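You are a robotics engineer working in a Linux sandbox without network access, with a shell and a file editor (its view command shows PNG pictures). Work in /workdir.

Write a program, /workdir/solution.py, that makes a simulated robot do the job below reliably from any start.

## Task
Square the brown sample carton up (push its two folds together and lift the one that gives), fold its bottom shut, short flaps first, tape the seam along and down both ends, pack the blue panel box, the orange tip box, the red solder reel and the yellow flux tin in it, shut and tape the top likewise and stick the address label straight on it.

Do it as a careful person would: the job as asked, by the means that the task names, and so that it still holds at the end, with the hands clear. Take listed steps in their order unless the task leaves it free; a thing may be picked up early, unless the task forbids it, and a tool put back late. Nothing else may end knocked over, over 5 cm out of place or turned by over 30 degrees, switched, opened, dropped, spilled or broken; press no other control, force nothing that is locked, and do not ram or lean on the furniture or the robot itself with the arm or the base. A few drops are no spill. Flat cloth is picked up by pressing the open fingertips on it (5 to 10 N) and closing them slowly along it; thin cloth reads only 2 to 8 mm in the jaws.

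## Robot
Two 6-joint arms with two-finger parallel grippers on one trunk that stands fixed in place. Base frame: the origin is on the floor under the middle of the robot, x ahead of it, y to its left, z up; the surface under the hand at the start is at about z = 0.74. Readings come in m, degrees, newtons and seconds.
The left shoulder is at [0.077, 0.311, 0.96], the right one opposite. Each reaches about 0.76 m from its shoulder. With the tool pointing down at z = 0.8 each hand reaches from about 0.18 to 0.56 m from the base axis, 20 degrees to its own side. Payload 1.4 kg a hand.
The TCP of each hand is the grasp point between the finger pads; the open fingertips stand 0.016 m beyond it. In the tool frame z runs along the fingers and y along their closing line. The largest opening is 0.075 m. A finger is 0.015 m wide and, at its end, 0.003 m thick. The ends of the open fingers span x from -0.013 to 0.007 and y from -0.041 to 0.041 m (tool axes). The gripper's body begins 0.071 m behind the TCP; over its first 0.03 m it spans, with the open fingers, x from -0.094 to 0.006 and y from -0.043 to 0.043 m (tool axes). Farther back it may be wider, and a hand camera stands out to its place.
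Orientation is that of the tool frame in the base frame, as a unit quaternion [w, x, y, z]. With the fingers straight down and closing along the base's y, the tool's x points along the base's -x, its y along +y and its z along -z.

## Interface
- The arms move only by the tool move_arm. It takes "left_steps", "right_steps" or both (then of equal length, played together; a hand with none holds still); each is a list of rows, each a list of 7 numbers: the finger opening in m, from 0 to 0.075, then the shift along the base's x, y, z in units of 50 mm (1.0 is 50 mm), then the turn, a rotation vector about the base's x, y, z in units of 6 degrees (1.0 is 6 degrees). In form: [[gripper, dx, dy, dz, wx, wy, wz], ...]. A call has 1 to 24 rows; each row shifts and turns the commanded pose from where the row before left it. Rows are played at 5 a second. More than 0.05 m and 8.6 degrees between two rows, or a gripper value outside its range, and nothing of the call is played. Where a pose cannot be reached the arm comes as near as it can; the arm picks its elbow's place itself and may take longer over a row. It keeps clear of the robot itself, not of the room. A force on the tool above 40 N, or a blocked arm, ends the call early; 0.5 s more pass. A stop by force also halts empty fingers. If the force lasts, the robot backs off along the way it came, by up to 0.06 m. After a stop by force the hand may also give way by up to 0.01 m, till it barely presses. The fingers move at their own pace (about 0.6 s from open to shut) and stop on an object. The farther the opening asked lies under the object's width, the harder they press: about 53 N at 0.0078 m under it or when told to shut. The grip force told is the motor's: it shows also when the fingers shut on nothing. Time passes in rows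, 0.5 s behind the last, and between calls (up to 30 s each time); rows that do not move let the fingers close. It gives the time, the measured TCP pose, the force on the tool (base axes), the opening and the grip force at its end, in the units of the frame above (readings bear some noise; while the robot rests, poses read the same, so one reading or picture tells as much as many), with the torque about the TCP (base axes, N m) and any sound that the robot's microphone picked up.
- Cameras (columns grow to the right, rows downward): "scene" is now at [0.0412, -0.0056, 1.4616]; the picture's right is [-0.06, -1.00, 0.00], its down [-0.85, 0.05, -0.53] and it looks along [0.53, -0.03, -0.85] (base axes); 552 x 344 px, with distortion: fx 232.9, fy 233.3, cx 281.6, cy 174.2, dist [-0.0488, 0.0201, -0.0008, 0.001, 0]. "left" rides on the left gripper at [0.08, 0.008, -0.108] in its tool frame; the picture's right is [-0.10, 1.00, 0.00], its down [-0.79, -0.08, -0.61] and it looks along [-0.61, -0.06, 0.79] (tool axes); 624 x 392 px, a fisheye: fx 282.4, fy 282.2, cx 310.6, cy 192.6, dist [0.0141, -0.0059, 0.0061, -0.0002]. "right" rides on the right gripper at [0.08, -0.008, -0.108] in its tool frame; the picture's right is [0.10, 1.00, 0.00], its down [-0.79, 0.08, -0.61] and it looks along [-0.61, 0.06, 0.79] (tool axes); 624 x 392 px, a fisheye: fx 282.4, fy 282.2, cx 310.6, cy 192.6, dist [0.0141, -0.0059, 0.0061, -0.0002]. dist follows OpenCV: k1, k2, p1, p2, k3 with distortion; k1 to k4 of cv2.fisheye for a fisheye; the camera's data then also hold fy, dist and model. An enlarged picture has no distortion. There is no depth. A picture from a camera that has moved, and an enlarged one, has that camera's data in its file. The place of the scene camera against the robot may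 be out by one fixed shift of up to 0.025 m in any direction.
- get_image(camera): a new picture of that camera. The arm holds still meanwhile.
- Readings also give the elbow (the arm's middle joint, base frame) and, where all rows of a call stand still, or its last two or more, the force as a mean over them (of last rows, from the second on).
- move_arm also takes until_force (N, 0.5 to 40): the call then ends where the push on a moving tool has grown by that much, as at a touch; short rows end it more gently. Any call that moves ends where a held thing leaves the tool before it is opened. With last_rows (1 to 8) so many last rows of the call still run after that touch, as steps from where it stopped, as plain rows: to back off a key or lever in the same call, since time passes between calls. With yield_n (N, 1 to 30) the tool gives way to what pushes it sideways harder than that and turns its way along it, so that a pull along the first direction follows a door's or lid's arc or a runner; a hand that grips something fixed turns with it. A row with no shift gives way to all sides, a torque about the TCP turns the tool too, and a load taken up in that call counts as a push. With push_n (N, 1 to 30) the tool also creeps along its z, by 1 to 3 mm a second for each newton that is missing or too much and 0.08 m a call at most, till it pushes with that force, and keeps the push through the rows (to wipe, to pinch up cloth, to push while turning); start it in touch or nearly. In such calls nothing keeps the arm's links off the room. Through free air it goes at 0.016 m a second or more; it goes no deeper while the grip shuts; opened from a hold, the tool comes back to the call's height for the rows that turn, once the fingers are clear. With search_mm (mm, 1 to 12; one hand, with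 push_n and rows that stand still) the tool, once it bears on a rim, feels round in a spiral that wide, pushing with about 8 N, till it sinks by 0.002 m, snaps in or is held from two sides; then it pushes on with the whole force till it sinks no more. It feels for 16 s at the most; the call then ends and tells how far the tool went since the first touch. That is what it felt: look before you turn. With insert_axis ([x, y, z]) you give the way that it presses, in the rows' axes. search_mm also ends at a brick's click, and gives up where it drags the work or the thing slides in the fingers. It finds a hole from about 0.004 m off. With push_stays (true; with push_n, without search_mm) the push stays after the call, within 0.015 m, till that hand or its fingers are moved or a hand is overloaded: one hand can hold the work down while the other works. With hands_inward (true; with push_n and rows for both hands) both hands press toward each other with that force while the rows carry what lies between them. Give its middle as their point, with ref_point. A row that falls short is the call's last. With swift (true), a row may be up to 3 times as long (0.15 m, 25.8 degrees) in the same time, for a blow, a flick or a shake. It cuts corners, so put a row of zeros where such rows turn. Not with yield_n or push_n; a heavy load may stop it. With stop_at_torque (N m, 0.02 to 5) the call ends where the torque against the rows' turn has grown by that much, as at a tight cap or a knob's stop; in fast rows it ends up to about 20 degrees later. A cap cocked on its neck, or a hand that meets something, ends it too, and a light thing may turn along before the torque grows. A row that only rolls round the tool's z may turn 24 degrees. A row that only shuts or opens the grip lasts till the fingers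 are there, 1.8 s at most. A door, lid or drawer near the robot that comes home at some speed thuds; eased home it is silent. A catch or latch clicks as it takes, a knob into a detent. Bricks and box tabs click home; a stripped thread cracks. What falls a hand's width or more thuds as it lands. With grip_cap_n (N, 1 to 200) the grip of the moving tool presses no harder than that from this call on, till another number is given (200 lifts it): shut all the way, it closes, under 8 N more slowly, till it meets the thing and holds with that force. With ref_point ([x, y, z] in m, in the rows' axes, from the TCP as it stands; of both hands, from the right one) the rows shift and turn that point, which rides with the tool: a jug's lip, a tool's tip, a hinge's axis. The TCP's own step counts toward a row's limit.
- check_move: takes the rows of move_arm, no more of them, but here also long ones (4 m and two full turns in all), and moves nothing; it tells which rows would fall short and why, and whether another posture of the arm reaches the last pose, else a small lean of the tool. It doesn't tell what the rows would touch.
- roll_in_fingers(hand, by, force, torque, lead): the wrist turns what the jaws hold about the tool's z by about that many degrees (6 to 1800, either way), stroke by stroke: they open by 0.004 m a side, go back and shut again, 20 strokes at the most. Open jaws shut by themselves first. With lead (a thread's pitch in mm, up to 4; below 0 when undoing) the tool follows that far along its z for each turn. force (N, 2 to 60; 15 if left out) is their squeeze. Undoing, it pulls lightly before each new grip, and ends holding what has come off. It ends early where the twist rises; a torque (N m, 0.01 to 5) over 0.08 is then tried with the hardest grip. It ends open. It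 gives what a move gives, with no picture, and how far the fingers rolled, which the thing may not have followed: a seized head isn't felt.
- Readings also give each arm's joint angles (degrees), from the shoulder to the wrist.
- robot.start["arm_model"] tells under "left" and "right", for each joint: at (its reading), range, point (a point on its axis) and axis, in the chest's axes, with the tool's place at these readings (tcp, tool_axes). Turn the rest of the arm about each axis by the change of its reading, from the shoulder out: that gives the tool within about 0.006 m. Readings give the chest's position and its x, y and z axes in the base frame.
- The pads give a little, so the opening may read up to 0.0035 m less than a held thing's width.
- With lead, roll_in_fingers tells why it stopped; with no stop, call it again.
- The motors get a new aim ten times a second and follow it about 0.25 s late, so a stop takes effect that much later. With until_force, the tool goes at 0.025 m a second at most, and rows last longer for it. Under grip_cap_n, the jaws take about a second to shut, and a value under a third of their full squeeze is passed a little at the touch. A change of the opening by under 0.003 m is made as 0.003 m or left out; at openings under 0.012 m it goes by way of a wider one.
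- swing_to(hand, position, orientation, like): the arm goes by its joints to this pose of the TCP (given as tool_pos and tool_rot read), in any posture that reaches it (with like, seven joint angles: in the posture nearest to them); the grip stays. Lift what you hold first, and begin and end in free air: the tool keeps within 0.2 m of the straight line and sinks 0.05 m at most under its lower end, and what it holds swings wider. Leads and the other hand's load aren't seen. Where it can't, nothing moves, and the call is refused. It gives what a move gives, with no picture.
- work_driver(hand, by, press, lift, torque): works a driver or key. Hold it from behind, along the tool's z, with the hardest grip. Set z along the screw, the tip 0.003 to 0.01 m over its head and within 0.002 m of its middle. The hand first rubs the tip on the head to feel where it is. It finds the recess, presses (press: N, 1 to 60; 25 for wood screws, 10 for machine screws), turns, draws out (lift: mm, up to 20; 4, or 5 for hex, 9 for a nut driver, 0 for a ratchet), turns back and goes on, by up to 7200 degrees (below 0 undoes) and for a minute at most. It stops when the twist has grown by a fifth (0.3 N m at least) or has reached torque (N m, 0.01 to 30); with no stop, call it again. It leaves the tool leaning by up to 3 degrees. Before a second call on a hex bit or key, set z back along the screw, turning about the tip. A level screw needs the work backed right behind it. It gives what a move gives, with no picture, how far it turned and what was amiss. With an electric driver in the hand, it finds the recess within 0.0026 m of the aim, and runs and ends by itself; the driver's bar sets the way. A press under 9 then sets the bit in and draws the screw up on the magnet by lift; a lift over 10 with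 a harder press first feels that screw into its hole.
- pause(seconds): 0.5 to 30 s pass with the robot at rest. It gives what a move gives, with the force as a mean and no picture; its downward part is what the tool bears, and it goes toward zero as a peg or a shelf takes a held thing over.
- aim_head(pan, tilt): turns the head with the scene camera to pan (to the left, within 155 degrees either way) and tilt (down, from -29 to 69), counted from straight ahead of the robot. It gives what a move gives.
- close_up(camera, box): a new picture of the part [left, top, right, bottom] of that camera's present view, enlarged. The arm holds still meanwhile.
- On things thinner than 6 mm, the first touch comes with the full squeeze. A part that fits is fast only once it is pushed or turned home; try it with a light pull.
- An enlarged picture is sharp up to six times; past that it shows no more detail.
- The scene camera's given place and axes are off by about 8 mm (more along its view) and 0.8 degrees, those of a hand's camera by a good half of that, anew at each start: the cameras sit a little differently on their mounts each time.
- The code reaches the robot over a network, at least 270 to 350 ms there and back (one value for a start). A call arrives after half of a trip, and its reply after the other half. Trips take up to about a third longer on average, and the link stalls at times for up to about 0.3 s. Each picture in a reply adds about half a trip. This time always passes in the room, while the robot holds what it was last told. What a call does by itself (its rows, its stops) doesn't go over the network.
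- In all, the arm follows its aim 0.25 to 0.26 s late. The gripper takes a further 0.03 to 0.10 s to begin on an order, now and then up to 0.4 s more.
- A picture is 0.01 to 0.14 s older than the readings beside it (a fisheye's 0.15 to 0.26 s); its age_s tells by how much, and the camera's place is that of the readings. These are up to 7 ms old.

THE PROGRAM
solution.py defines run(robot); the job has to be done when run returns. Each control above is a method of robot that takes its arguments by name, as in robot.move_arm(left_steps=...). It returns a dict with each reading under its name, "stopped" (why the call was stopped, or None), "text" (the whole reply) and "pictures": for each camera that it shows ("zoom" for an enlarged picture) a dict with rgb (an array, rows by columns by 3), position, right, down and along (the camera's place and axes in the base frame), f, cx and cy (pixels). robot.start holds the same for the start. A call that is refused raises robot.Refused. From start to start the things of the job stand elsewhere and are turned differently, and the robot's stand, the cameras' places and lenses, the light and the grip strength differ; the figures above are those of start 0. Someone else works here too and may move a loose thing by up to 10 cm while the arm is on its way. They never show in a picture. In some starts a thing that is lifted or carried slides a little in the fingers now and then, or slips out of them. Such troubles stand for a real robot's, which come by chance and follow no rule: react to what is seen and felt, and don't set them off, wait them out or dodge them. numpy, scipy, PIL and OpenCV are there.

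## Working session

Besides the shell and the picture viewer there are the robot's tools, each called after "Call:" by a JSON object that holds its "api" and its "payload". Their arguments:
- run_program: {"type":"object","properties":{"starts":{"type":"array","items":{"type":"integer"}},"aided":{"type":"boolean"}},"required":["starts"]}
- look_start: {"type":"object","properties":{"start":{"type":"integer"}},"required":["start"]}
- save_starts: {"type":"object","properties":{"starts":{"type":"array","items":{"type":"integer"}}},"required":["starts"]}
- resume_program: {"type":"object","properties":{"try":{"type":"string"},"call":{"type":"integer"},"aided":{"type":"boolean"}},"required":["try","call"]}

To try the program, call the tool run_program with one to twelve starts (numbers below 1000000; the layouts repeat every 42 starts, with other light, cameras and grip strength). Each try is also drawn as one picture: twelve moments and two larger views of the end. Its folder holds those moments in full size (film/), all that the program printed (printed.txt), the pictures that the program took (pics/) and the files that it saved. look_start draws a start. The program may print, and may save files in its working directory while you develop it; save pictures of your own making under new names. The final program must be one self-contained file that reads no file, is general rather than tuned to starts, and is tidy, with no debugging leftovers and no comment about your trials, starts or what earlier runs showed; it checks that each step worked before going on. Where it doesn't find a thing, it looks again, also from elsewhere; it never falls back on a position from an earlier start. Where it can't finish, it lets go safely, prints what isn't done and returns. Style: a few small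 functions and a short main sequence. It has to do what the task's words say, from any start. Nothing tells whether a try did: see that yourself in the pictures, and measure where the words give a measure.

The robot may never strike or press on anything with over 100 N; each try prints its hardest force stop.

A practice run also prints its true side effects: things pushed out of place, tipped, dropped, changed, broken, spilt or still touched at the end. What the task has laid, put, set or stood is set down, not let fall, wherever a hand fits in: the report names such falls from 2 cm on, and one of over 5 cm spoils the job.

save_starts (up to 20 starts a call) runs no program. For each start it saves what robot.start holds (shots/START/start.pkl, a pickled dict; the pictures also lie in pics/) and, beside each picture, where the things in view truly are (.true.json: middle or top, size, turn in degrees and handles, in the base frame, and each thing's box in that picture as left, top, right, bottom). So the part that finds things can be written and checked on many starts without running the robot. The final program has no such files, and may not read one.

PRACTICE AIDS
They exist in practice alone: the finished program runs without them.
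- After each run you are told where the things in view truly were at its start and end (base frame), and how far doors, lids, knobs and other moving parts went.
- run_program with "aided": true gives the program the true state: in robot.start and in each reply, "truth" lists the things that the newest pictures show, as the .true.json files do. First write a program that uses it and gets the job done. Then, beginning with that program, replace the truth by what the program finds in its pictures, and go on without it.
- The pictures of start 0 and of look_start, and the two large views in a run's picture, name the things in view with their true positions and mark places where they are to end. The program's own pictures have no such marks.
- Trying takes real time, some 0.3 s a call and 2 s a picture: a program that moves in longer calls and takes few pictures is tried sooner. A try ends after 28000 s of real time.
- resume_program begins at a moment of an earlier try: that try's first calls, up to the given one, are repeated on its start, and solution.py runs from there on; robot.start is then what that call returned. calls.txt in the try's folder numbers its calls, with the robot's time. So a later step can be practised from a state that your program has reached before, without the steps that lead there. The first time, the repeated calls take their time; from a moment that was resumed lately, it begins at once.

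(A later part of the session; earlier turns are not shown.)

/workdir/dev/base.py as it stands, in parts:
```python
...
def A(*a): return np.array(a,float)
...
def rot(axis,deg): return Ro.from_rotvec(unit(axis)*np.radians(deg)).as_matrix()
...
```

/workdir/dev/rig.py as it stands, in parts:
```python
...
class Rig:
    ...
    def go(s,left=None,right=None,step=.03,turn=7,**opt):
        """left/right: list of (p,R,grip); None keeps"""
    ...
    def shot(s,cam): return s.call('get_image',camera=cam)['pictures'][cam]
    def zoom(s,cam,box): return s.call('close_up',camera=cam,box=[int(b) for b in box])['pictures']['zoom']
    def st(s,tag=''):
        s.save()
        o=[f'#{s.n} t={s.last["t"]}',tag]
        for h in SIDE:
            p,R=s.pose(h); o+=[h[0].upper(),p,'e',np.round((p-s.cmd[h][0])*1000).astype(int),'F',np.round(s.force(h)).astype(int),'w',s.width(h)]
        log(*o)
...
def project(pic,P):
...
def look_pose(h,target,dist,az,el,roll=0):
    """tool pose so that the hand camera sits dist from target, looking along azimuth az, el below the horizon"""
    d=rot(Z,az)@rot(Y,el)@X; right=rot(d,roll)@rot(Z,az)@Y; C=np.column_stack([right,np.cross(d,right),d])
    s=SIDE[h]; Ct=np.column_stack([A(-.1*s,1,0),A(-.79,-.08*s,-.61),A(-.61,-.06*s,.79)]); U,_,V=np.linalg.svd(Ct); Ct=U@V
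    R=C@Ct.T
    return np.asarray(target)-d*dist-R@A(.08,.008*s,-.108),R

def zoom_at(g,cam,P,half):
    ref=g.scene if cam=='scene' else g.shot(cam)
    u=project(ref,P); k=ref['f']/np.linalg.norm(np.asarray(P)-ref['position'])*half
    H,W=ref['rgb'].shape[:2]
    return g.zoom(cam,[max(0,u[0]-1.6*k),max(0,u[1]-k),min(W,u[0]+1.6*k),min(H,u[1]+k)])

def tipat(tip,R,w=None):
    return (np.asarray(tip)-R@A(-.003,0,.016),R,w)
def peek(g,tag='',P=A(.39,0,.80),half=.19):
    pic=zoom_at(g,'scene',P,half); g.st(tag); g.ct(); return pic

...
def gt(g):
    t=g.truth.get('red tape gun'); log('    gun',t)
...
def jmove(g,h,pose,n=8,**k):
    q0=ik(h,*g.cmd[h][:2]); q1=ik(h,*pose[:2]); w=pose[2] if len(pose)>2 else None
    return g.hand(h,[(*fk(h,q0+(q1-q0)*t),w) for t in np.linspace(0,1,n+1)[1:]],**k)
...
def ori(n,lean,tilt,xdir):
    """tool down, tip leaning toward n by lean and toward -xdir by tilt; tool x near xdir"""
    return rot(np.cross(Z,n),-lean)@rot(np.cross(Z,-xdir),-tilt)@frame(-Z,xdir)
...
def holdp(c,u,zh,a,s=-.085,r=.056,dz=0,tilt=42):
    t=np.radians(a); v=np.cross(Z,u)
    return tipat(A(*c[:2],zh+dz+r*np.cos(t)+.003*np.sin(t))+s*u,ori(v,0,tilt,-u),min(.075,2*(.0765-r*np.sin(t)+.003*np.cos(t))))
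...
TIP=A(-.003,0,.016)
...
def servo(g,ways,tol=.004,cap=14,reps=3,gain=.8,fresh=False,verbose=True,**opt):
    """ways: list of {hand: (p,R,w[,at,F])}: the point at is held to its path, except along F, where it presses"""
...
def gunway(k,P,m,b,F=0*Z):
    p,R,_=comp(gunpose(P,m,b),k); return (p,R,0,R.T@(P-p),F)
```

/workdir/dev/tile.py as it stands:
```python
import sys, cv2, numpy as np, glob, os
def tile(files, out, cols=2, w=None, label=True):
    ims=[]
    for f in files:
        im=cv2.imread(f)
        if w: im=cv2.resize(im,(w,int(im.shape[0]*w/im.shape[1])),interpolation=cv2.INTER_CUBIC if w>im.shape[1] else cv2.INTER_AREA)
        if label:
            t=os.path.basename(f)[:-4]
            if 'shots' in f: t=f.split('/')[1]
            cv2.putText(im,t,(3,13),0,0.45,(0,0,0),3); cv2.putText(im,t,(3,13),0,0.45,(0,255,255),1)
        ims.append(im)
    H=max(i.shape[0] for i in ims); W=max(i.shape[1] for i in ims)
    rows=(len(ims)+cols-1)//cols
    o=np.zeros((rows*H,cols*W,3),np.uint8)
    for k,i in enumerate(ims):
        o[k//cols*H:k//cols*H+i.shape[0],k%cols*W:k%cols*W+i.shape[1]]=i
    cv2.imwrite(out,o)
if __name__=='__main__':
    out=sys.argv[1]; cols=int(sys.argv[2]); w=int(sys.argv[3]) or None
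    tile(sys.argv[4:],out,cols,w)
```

View /workdir/view/a.png

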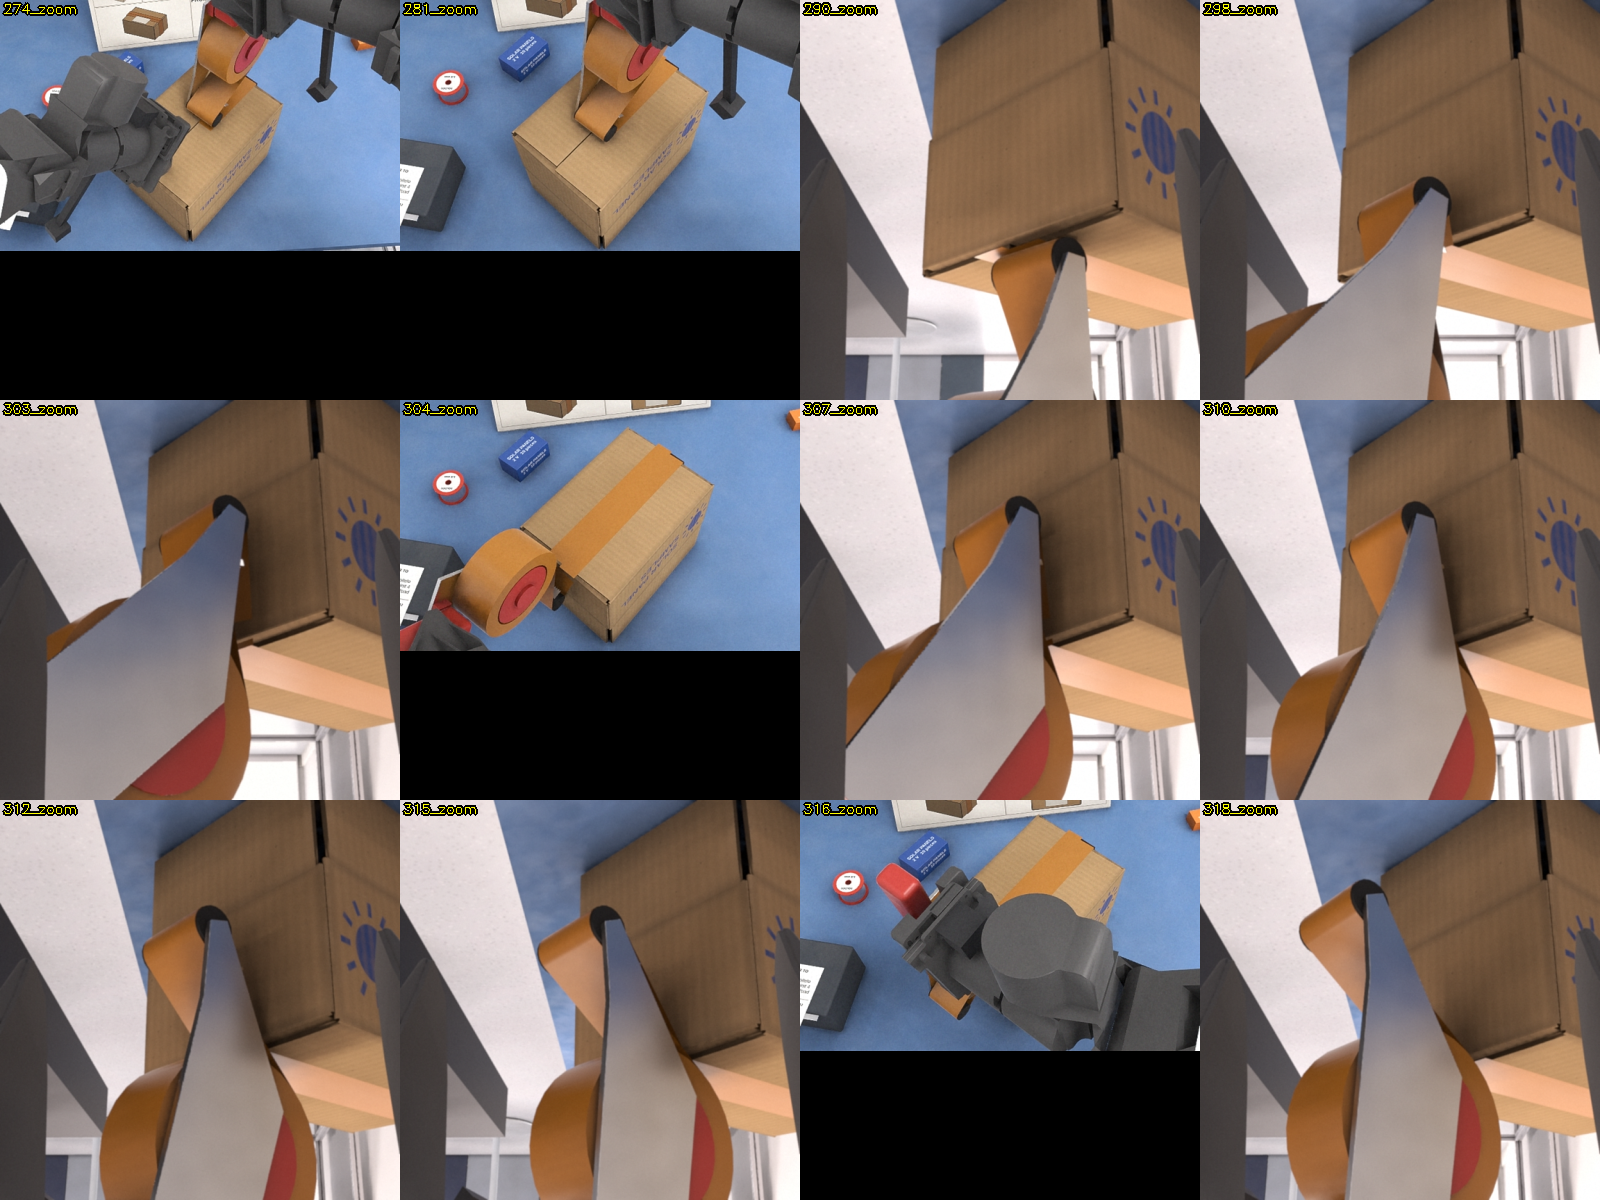

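```bash
cd /workdir; cat > dev/e18.py <<'EOF'
def run(robot):
    g=Rig(robot); P=A(.40,-.03,.89); zh=.9125
    c,u=g.mem['c']; k=g.mem['k']; m=-u; top=A(*c[:2],zh+.002); v=np.cross(Z,u)
    W=lambda s,z,F=0*Z,b=0: {'right':gunway(k,top+s*m+z*Z,m,b,F)}
    servo(g,[W(.16,.06,b=10)],reps=1)
    jmove(g,'right',gunway(k,A(.45,-.35,.95),rot(Z,110)@X,0)[:3],turn=5); peek(g,'after',P,.15)
    c=A(.415,-.044,.74); T=A(*c[:2],.885)+.11*m
    ref=g.shot('left'); q=project(ref,T); g.zoom('left',[q[0]-70,q[1]-45,q[0]+70,q[1]+45])
    jmove(g,'left',(*look_pose('left',T,.26,-50,35),.075)); ref=g.shot('left'); q=project(ref,T); g.zoom('left',[q[0]-90,q[1]-60,q[0]+90,q[1]+60])
    zoom_at(g,'scene',T,.06); zoom_at(g,'scene',A(*c[:2],.9)-.11*m,.06)
EOF
dev/state 33 260; dev/mk dev/_state.py dev/e18.py
```

```text
11:18:07
```

Call:
{"api": "resume_program", "payload": {"try": "033_start0", "call": 260, "aided": true}}

```text
start 0: the program ran to its end; ended at 491 s after 10 calls; force stops 0; side effects: so gun is still touched; picture: runs/034_start0/film.png
truly, at the start (base frame, m): brown sample carton middle [0.383, 0.045, 0.742], turned -84.0 degrees; blue panel box middle [0.605, 0.133, 0.759], turned -42.0 degrees; brown sample carton inside top [0.341, 0.041, 0.818], turned -84.0 degrees; orange tip box middle [0.675, -0.425, 0.752], turned 100.0 degrees; red solder reel middle [0.546, 0.259, 0.756], turned 84.0 degrees; yellow flux tin middle [0.498, -0.507, 0.755], turned 174.0 degrees; address label middle [0.324, 0.3, 0.815], turned -103.0 degrees; label feeder middle [0.356, 0.293, 0.777], turned -103.0 degrees; red tape gun middle [0.419, -0.306, 0.769], turned 10.0 degrees; brown sample carton right bottom flap middle [0.32, -0.148, 0.744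], turned to -0.0 degrees (shut 90.0, open 0.0); brown sample carton back bottom flap middle [0.313, -0.113, 0.751], turned to 0.0 degrees (shut 90.0, open 0.0); brown sample carton right wall middle [0.402, -0.139, 0.744], turned to 2.0 degrees (shut 90.0, open 0.0)
truly, at the end (base frame, m): brown sample carton middle [0.364, -0.101, 0.864], turned -42.0 degrees; blue panel box middle [0.605, 0.133, 0.759], turned -42.0 degrees; brown sample carton inside top [0.415, -0.044, 0.906], turned -42.0 degrees; orange tip box middle [0.675, -0.425, 0.752], turned 100.0 degrees; red solder reel middle [0.546, 0.259, 0.756], turned 84.0 degrees; yellow flux tin middle [0.498, -0.507, 0.755], turned 174.0 degrees; address label middle [0.324, 0.3, 0.815], turned -103.0 degrees; red tape gun middle [0.455, -0.392, 1.056], turned 124.0 degrees; brown sample carton left wall middle [0.334, 0.029, 0.864], turned to 88.0 degrees (shut 90.0, open 0.0); brown sample carton left bottom flap middle [0.361, 0.002, 0.908], turned to 90.0 degrees (shut 90.0, open 0.0); brown sample carton left top flap middle [0.334, 0.029, 0.782], turned to 0.0 degrees (shut 90.0, open 0.0); brown sample carton back bottom flap middle [0.445, -0.019, 0.912], turned to 90.0 degrees (shut 90.0, open 0.0); brown sample carton front bottom flap middle [0.39, -0.073, 0.912], turned to 90.3 degrees (shut 90.0, open 0.0); brown sample carton back wall middle [0.47, 0.01, 0.864], turned to 92.0 degrees (shut 90.0, open 0.0); label feeder middle [0.356, 0.293, 0.777], turned -103.0 degrees; brown sample carton back top flap middle [0.47, 0.009, 0.778], turned to 1.2 degrees (shut 90.0, open 0.0)
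truly, parts that move: brown sample carton right bottom flap turns from 90 (shut) to 0 (open) degrees: -0 at the start, -0 to 90 on the way, 90 at the end; brown sample carton back bottom flap turns from 90 (shut) to 0 (open) degrees: 0 at the start, 0 to 90.2 on the way, 90 at the end; brown sample carton right wall turns from 90 (shut) to 0 (open) degrees: 2 at the start, 2 to 88 on the way, 88 at the end; brown sample carton left bottom flap turns from 90 (shut) to 0 (open) degrees: 90 at the start, 90 to 90 on the way, 90 at the end; brown sample carton left wall turns from 90 (shut) to 0 (open) degrees: 88 at the start, 88 to 88 on the way, 88 at the end; brown sample carton front bottom flap turns from 90 (shut) to 0 (open) degrees: 90.3 at the start, 90.3 to 90.3 on the way, 90.3 at the end; brown sample carton back wall turns from 90 (shut) to 0 (open) degrees: 92 at the start, 92 to 92 on the way, 92 at the end; brown sample carton left top flap turns from 90 (shut) to 0 (open) degrees: 0 at the start, 0 to 0 on the way, 0 at the end
```

```bash
cd /workdir; cat $(dev/last)/log.txt | cut -c1-200; dev/v 3 520 zoom; ls $(dev/last)/film
```

```text
  sv 261 1 r [2 1 2] [0.3 0.3 3.6]
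#263 t=484.6 after L [0.3107 0.2906 0.9858] e [-3  2  2] F [-1  1  0] w 0.0751 R [ 0.4606 -0.3806  1.1113] e [ -4  -1 -30] F [ 3 -3 -1] w 0.0218
    C [0.364, -0.101, 0.864] -42.0 90 [0.22, 0.096, 0.004] bbf=90 bw=92 lbf=90 ltf=0 lw=88 rbf=90 rw=88
00_425s.png
01_425s.png
02_448s.png
03_448s.png
04_448s.png
05_448s.png
06_472s.png
07_472s.png
08_472s.png
09_472s.png
10_491s.png
11_491s.png
```

View /workdir/view/a.png

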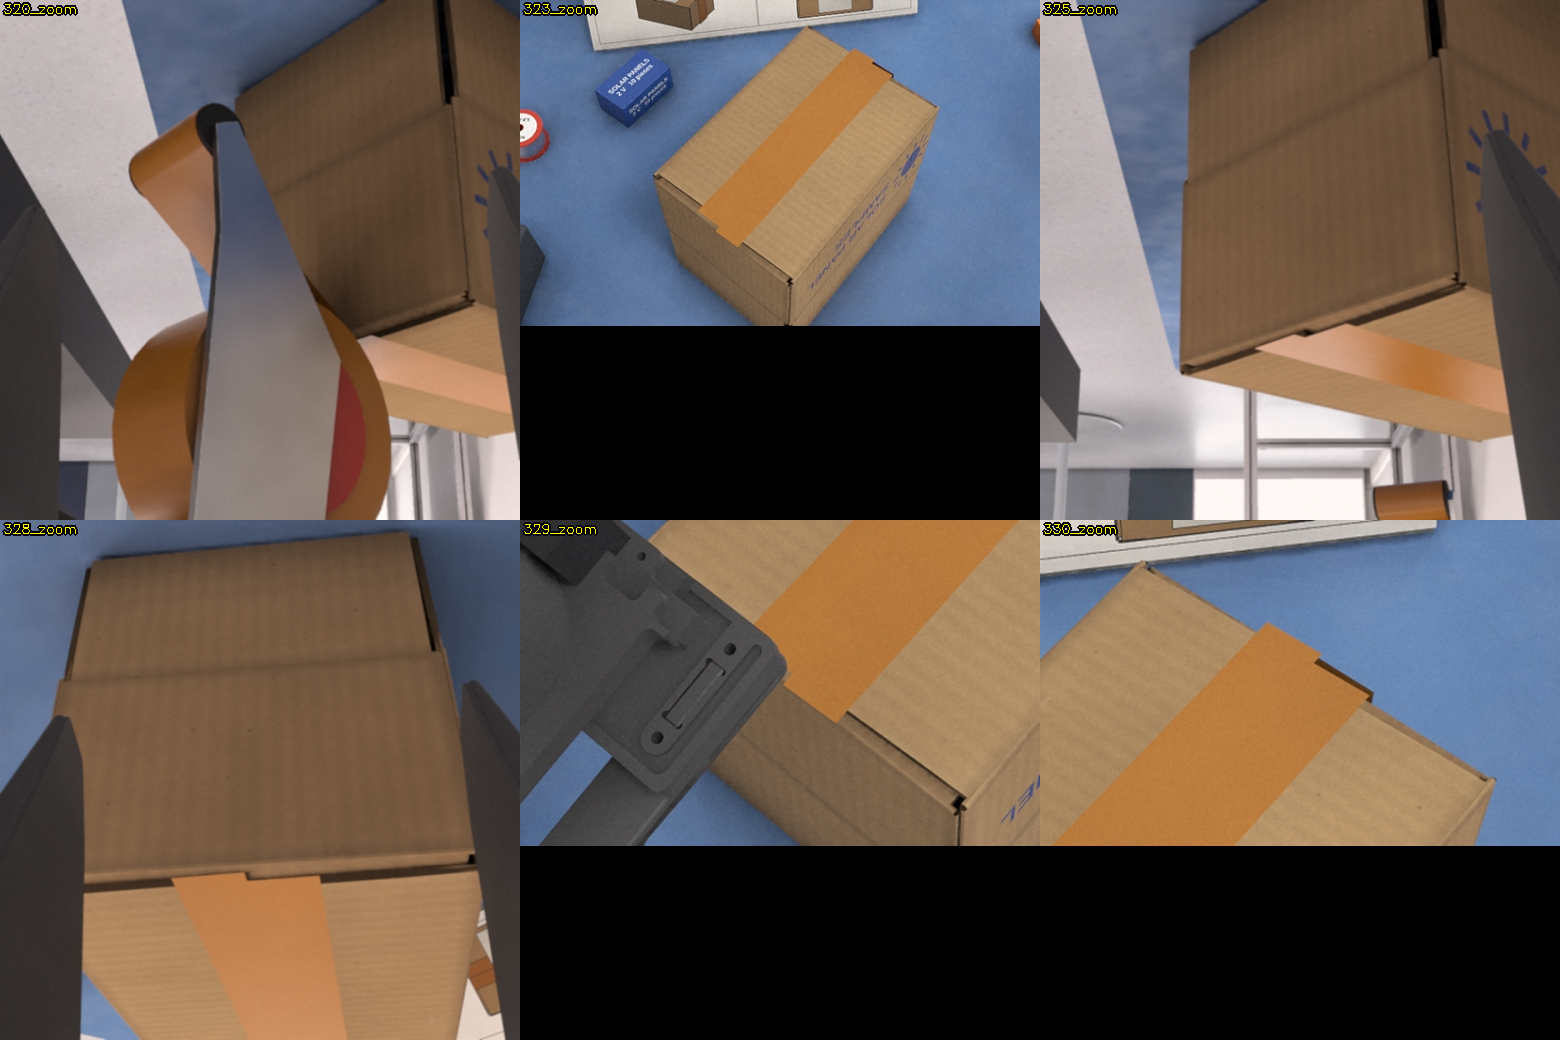

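```bash
cd /workdir; cat > dev/e19.py <<'EOF'
def run(robot):
    g=Rig(robot); P=A(.37,0,.89); zh=.9125
    c,u=g.mem['c']; k=g.mem['k']; m=-u; top=A(*c[:2],zh+.002); v=np.cross(Z,u)
    W=lambda s,z,F=0*Z,b=0: {'right':gunway(k,top+s*m+z*Z,m,b,F)}
    g.go(left=holdp(c,u,zh,90,dz=.005),step=.01); g.go(left=holdp(c,u,zh,90,dz=.04,s=-.10))
    H=lambda s,y,dz: tipat(top+s*m+y*v+dz*Z,ori(-v,32,25,-u),0)
    g.go(left=[H(.09,.07,.04),H(0,.06,.04),H(0,.058,.012)]); g.mem['bias'].pop('left')
    servo(g,[{'left':H(0,.058,.008)},{'left':(*H(0,.058,.002),TIP,-4*Z)},{'left':(*H(0,.058,.002),TIP,-14*Z)}]); peek(g,'hold2',P,.17)
    servo(g,[W(s,.0125,-6*Z,b) for s,b in ((.05,10),(.075,25),(.095,38),(.11,45))]); peek(g,'end',P,.17)
    servo(g,[W(.11+.0125*np.sin(t),.0125*np.cos(t),-5*(Z*np.cos(t)+m*np.sin(t)),48) for t in np.radians([30,60,85])]); peek(g,'corner',P,.17)
    servo(g,[W(.124,z,-5*m,50) for z in (-.015,-.03,-.045,-.055)]); peek(g,'down',P,.17); gt(g)
    for b in (42,35,28,20):
        servo(g,[W(.124,-.055,-4*m,b=b)],reps=1); g.st('b%d'%b)
    peek(g,'cut',P,.17)
    for s in (.14,.15,.16,.18,.20,.22): servo(g,[W(s,-.055,b=20)],reps=1)
    zoom_at(g,'scene',top+.11*m-.03*Z,.07)
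EOF
dev/state 33 220; dev/mk dev/_state.py dev/e19.py
```

```text
11:20:19
```

Call:
{"api": "resume_program", "payload": {"try": "033_start0", "call": 220, "aided": true}}

```text
start 0: the program ran to its end; ended at 488 s after 46 calls; force stops 0; side effects: so carton back bottom is still touched; so gun is still touched; picture: runs/035_start0/film.png
truly, at the start (base frame, m): brown sample carton middle [0.383, 0.045, 0.742], turned -84.0 degrees; blue panel box middle [0.605, 0.133, 0.759], turned -42.0 degrees; brown sample carton inside top [0.341, 0.041, 0.818], turned -84.0 degrees; orange tip box middle [0.675, -0.425, 0.752], turned 100.0 degrees; red solder reel middle [0.546, 0.259, 0.756], turned 84.0 degrees; yellow flux tin middle [0.498, -0.507, 0.755], turned 174.0 degrees; address label middle [0.324, 0.3, 0.815], turned -103.0 degrees; label feeder middle [0.356, 0.293, 0.777], turned -103.0 degrees; red tape gun middle [0.419, -0.306, 0.769], turned 10.0 degrees; brown sample carton right bottom flap middle [0.32, -0.148, 0.744], turned to -0.0 degrees (shut 90.0, open 0.0); brown sample carton back bottom flap middle [0.313, -0.113, 0.751], turned to 0.0 degrees (shut 90.0, open 0.0); brown sample carton right wall middle [0.402, -0.139, 0.744], turned to 2.0 degrees (shut 90.0, open 0.0)
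truly, at the end (base frame, m): brown sample carton middle [0.33, -0.069, 0.864], turned -44.0 degrees; blue panel box middle [0.605, 0.133, 0.759], turned -42.0 degrees; brown sample carton inside top [0.383, -0.014, 0.906], turned -44.0 degrees; orange tip box middle [0.675, -0.425, 0.752], turned 100.0 degrees; red solder reel middle [0.546, 0.259, 0.756], turned 84.0 degrees; yellow flux tin middle [0.498, -0.507, 0.755], turned 174.0 degrees; address label middle [0.324, 0.3, 0.815], turned -103.0 degrees; brown sample carton back bottom flap middle [0.414, 0.01, 0.912], turned to 90.3 degrees (shut 90.0, open 0.0); brown sample carton back wall middle [0.441, 0.038, 0.864], turned to 92.1 degrees (shut 90.0, open 0.0); red tape gun middle [0.233, 0.144, 0.997], turned -21.0 degrees; brown sample carton left bottom flap middle [0.332, 0.035, 0.908], turned to 90.0 degrees (shut 90.0, open 0.0); brown sample carton front bottom flap middle [0.357, -0.042, 0.912], turned to 90.2 degrees (shut 90.0, open 0.0); brown sample carton right bottom flap middle [0.439, -0.066, 0.908], turned to 90.0 degrees (shut 90.0, open 0.0); brown sample carton left wall middle [0.305, 0.062, 0.864], turned to 87.9 degrees (shut 90.0, open 0.0); brown sample carton back top flap middle [0.44, 0.037, 0.778], turned to 0.9 degrees (shut 90.0, open 0.0); brown sample carton left top flap middle [0.305, 0.062, 0.781], turned to 0.0 degrees (shut 90.0, open 0.0)
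truly, parts that move: brown sample carton right bottom flap turns from 90 (shut) to 0 (open) degrees: -0 at the start, -0 to 90.1 on the way, 90 at the end; brown sample carton back bottom flap turns from 90 (shut) to 0 (open) degrees: 0 at the start, 0 to 90.3 on the way, 90.3 at the end; brown sample carton right wall turns from 90 (shut) to 0 (open) degrees: 2 at the start, 2 to 88 on the way, 87.9 at the end; brown sample carton left bottom flap turns from 90 (shut) to 0 (open) degrees: 90 at the start, 90 to 90.1 on the way, 90 at the end; brown sample carton left wall turns from 90 (shut) to 0 (open) degrees: 88 at the start, 87.9 to 88 on the way, 87.9 at the end; brown sample carton front bottom flap turns from 90 (shut) to 0 (open) degrees: 90.3 at the start, 90.2 to 90.3 on the way, 90.2 at the end; brown sample carton back wall turns from 90 (shut) to 0 (open) degrees: 92 at the start, 92 to 92.1 on the way, 92.1 at the end; brown sample carton left top flap turns from 90 (shut) to 0 (open) degrees: 0 at the start, 0 to 0 on the way, 0 at the end
```

```bash
cd /workdir; cat $(dev/last)/log.txt | cut -c1-200; dev/v 3 460 zoom
```

```text
  sv 225 2 l [-1  1  1] [-0.1 -1.  -1.5]
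  sv 226 1 l [-2  1  2] [ 0.1 -1.5 -6. ]
  sv 227 1 l [-2  2 -1] [  0.3  -2.1 -16.1]
#228 t=440.8 hold2 L [0.4207 0.0391 0.9273] e [  6 -25  61] F [-4  3 15] w 0.0 R [ 0.3919 -0.0176  1.1225] e [ 0 -2 -2] F [1 0 0] w 0.0218
    C [0.33, -0.069, 0.864] -44.0 90 [0.22, 0.096, 0.004] bbf=90 btf=0 bw=92 fbf=90 lbf=90 lw=88 rbf=90 rw=88
  ! 229 ['heard: rip']
  sv 231 3 r [-2  5  7] [-0.7 -1.3  0.6]
  ! 233 ['heard: rip']
  sv 234 3 r [3 4 8] [-2.  -0.4 -0.7]
  ! 235 ['the left forearm leant on something, up to 12 N']
  ! 236 ['the left forearm leant on something, up to 13 N', 'heard: rip']
  sv 237 3 r [ 2 10  9] [-0.8  0.8 -5. ]
  ! 238 ['the left forearm leant on something, up to 10 N']
  sv 238 1 r [ 2 -3  9] [ 4.5  1.8 -7.2]
#239 t=456.3 end L [0.4225 0.0409 0.9273] e [  8 -23  61] F [-1  0 14] w 0.0 R [0.2411 0.1284 1.1037] e [ 18 -24  29] F [  1 -12   2] w 0.0218
    C [0.332, -0.068, 0.864] -44.0 90 [0.22, 0.096, 0.004] bbf=90 btf=2 bw=92 fbf=90 lbf=90 lw=88 rbf=90 rw=88
  ! 240 ['the left forearm leant on something, up to 12 N']
  sv 242 3 r [ 3 -8 11] [-2.7  0.8 -5.2]
  sv 245 3 r [ -9   3 -21] [-1.3  0.2  3.6]
  sv 248 3 r [-1  2  3] [-1.3 -0.6  3.6]
#249 t=467.1 corner L [0.4216 0.0398 0.9274] e [  7 -24  61] F [-1  1 16] w 0.0 R [0.212  0.1569 1.0705] e [ -5   3 -24] F [ 0  0 -4] w 0.0218
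    C [0.331, -0.068, 0.864] -44.0 90 [0.22, 0.096, 0.004] bbf=90 btf=1 bw=92 fbf=90 lbf=90 lw=88 rbf=90 rw=88
  sv 250 1 r [0 2 3] [-1.1 -0.5  3.6]
  sv 251 1 r [-1  0  2] [-1.  -0.3  3.6]
  sv 252 1 r [-3  1 -1] [-0.9 -0.1  3.7]
  sv 253 1 r [-2  1  0] [-0.9 -0.1  3.4]
#254 t=472.5 down L [0.4214 0.0396 0.9274] e [  7 -24  61] F [-1  1 16] w 0.0 R [0.2063 0.1619 1.007 ] e [ -3  -1 -21] F [ 0  0 -2] w 0.0218
    C [0.331, -0.069, 0.864] -44.0 90 [0.22, 0.096, 0.004] bbf=90 btf=1 bw=92 fbf=90 lbf=90 lw=88 rbf=90 rw=88
    gun {'name': 'red tape gun', 'centre': [0.248, 0.131, 0.976], 'size': [0.307, 0.125, 0.058], 'yaw': -33.0, 'tilt': 95, 'foot_top_z': [0.828, 1.125], 'handles': [[0.179, 0.177, 1.023]]}
  sv 255 1 r [-5  5 -2] [-2.2 -0.3  4.1]
#255 t=474.5 b42 L [0.4214 0.0396 0.9274] e [  7 -24  61] F [ 0  1 16] w 0.0 R [0.2184 0.1502 1.0214] e [ -3  -2 -27] F [ 0  4 -4] w 0.0218
  sv 256 1 r [-7  8  1] [-1.8 -0.9  4.5]
#256 t=476.0 b35 L [0.4214 0.0395 0.9274] e [  7 -24  61] F [-1  1 16] w 0.0 R [0.2315 0.1367 1.0364] e [ -7   1 -26] F [-2  1 -5] w 0.0218
  sv 257 1 r [-6 15  7] [-1.2 -1.6  4.4]
#257 t=477.4 b28 L [0.4213 0.0395 0.9274] e [  7 -24  61] F [-1  1 16] w 0.0 R [0.2481 0.124  1.0521] e [-10   6 -20] F [-1  3 -3] w 0.0218
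  sv 258 1 r [-6 20 13] [ 0.2 -2.   3. ]
#258 t=478.9 b20 L [0.4213 0.0394 0.9274] e [  7 -24  61] F [-2  2 16] w 0.0 R [0.2655 0.108  1.0642] e [-14  11 -10] F [-3  4 -2] w 0.0218
#259 t=478.9 cut L [0.4213 0.0394 0.9274] e [  7 -24  61] F [-2  2 16] w 0.0 R [0.2655 0.108  1.0642] e [-14  11 -10] F [-3  4 -2] w 0.0218
    C [0.33, -0.069, 0.864] -44.0 90 [0.22, 0.096, 0.004] bbf=90 btf=1 bw=92 fbf=90 lbf=90 lw=88 rbf=90 rw=87
  ! 260 ['heard: snap']
  sv 260 1 r [-23  23  -5] [-0.2  0.4  2.7]
  sv 261 1 r [-9 10 -2] [ 0.2 -0.2  3.2]
  sv 262 1 r [ 0 -1 -2] [ 0.  -0.4  3.7]
  sv 263 1 r [ 1 -9 -4] [0.2 0.1 3.7]
  sv 264 1 r [ 1 -1  0] [0.2 0.2 3.7]
  sv 265 1 r [0 2 0] [-0.3 -0.1  4. ]
```

View /workdir/view/a.png

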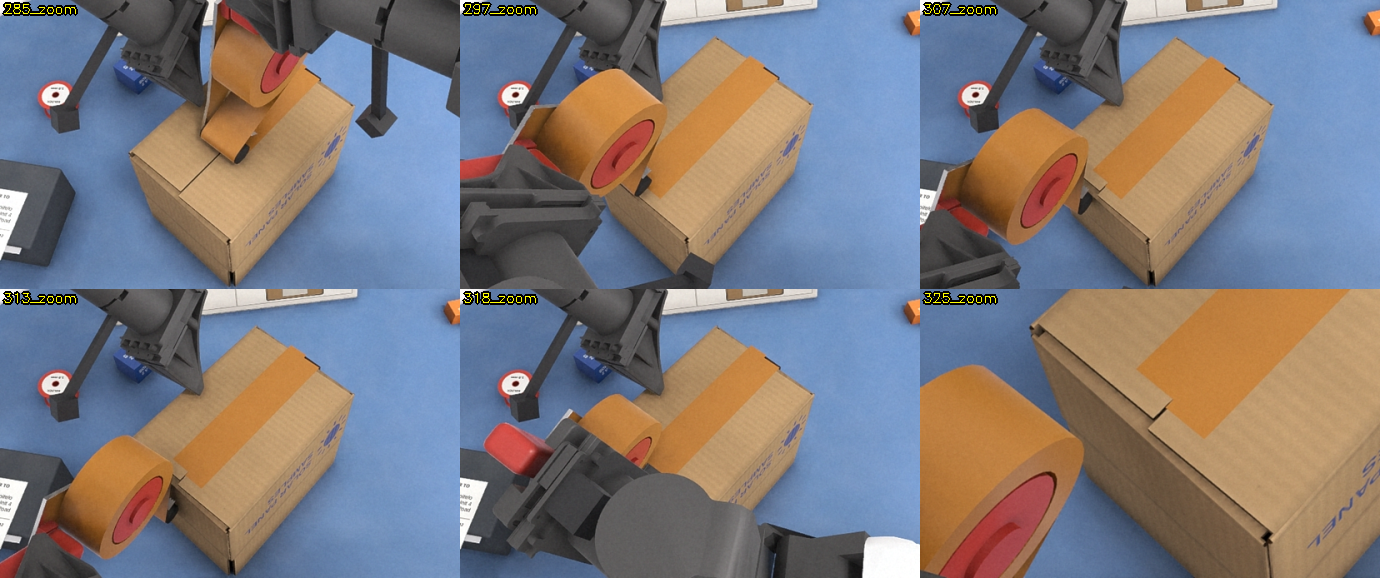

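View /workdir/runs/035_start0/film.png

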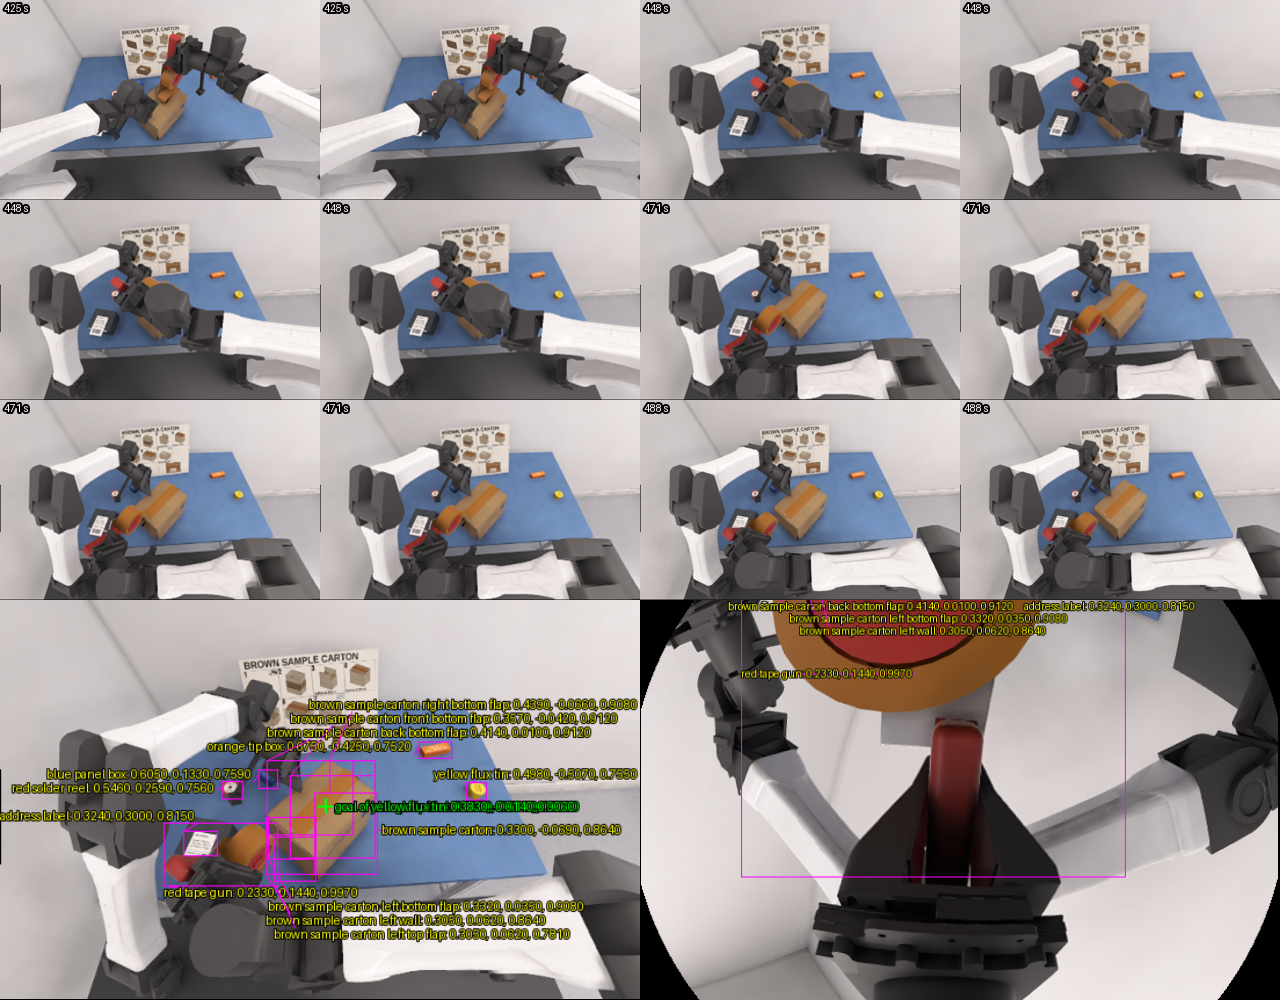

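```bash
cd /workdir; cat dev/lay.py; python3 dev/lay.py | head -30; ls view
```

```text
import json,sys,pickle,numpy as np,cv2
sys.path.insert(0,'dev')
from base import *
def truth(s):
    o={}
    for c in ('left','right','scene'):
        try: d=json.load(open(f'shots/{s}/pics/000_{c}.true.json'))
        except: continue
        for t in (d if isinstance(d,list) else d['things']): o[t['name'].replace('brown sample carton','C')]=t
    return o
if __name__=='__main__':
    S=380; tiles=[]
    for s in range(20):
        T=truth(s); im=np.full((int(.85*S),int(1.3*S)//1,3),255,np.uint8)
        px=lambda p:(int((.65-p[1])*S),int((.85-p[0])*S))
        for x in np.arange(0,.9,.1): cv2.line(im,px((x,.65)),px((x,-.65)),(225,225,225))
        for y in np.arange(-.6,.7,.1): cv2.line(im,px((0,y)),px((.85,y)),(225,225,225) if abs(y)>.01 else (150,150,150))
        def rect(c,yaw,x0,x1,y0,y1,col):
            R=rot(Z,yaw); P=[A(*c)+R@A(x,y,0) for x,y in((x0,y0),(x1,y0),(x1,y1),(x0,y1))]
            cv2.polylines(im,[np.array([px(p) for p in P])],True,col,2)
        for n,col in (('blue panel box',(255,0,0)),('orange tip box',(0,140,255)),('red solder reel',(0,0,255)),('yellow flux tin',(0,200,200)),('label feeder',(0,0,0)),('address label',(150,150,150))):
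            if n in T: t=T[n]; a,b=t['size'][:2]; rect(t['centre'],t['yaw'],-a/2,a/2,-b/2,b/2,col)
        if 'C' in T: t=T['C']; rect(t['centre'],t['yaw'],-.11,.26,-.123,.123,(40,100,150))
        if 'red tape gun' in T:
            t=T['red tape gun']; rect(t['centre'],t['yaw'],-.1535,-.025,-.028,-.006,(0,0,200)); R=rot(Z,t['yaw'])
            cv2.circle(im,px(A(*t['centre'])+R@A(.037,.0075,0)),int(.055*S),(0,100,200),2); cv2.circle(im,px(A(*t['centre'])+R@A(.141,-.05,0)),5,(0,0,0),2)
            x=t['centre'][0]-.2; cv2.line(im,px((x,.65)),px((x,-.65)),(200,120,0))
        for y in(.3,-.3): cv2.circle(im,px((.06,y)),4,(0,0,0),-1)
        cv2.putText(im,str(s),(5,20),0,.6,(0,0,0),2); cv2.rectangle(im,(0,0),(im.shape[1]-1,im.shape[0]-1),(0,0,0)); tiles.append(im)
    cv2.imwrite('view/a.png',np.vstack([np.hstack(tiles[i:i+4]) for i in range(0,20,4)]))
a.png
b.png
```

View /workdir/view/a.png

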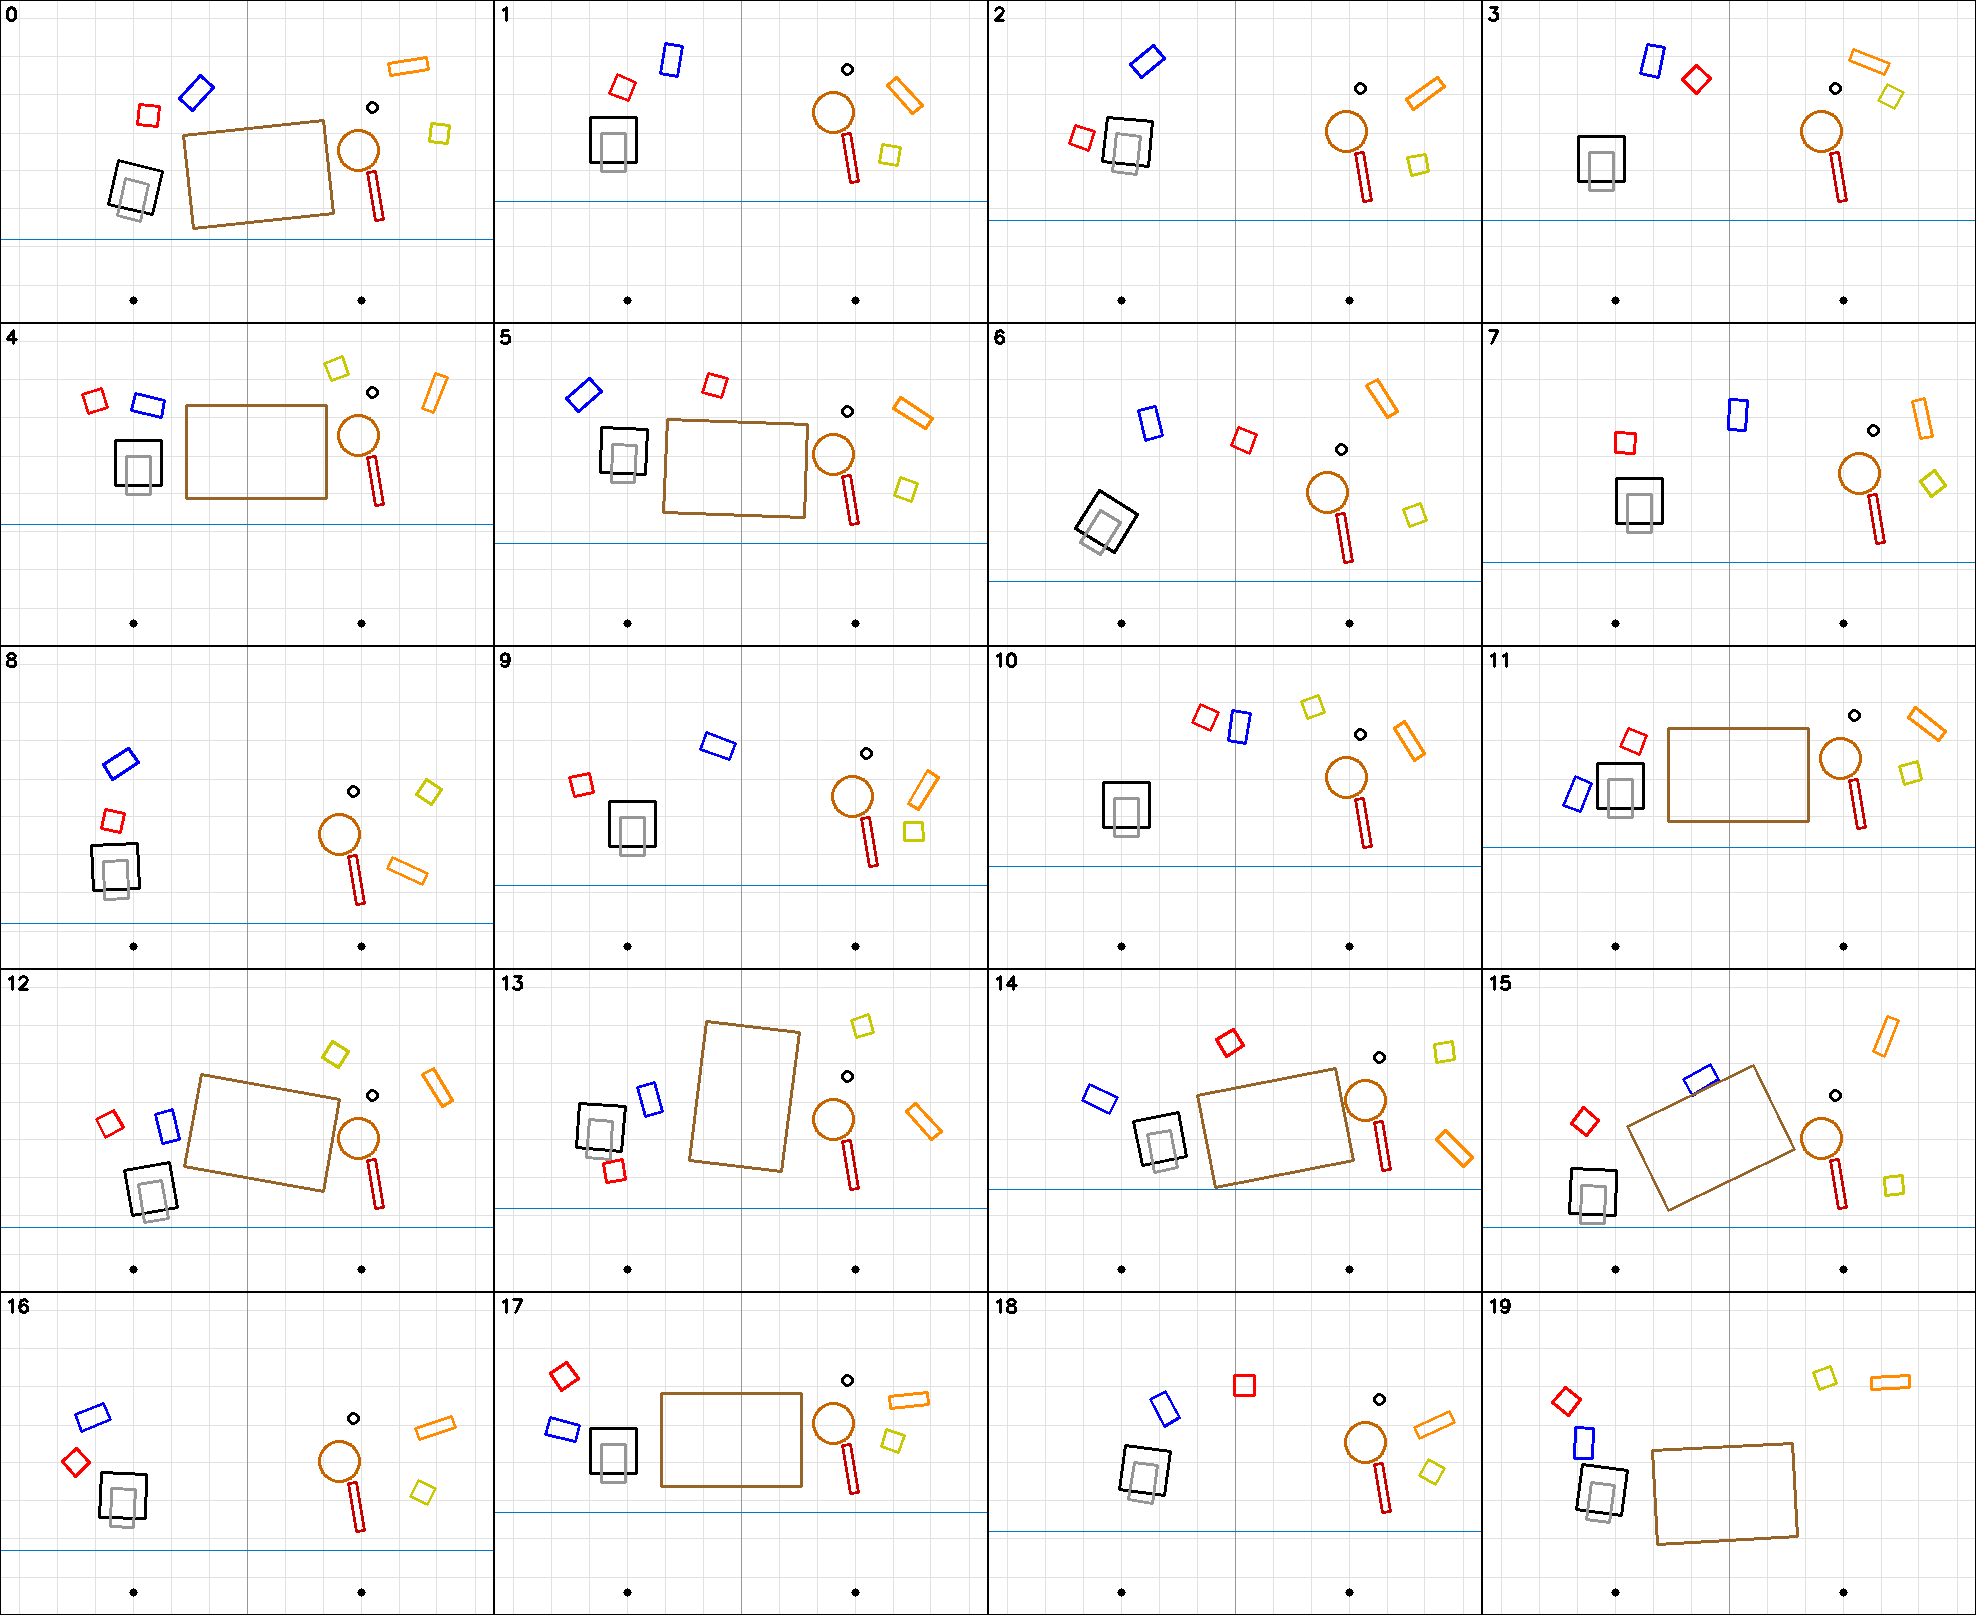

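```bash
cd /workdir; python3 dev/tile.py view/b.png 4 440 $(for s in $(seq 0 19); do echo shots/$s/pics/000_scene.png; done)
```

```text
(no output)
```

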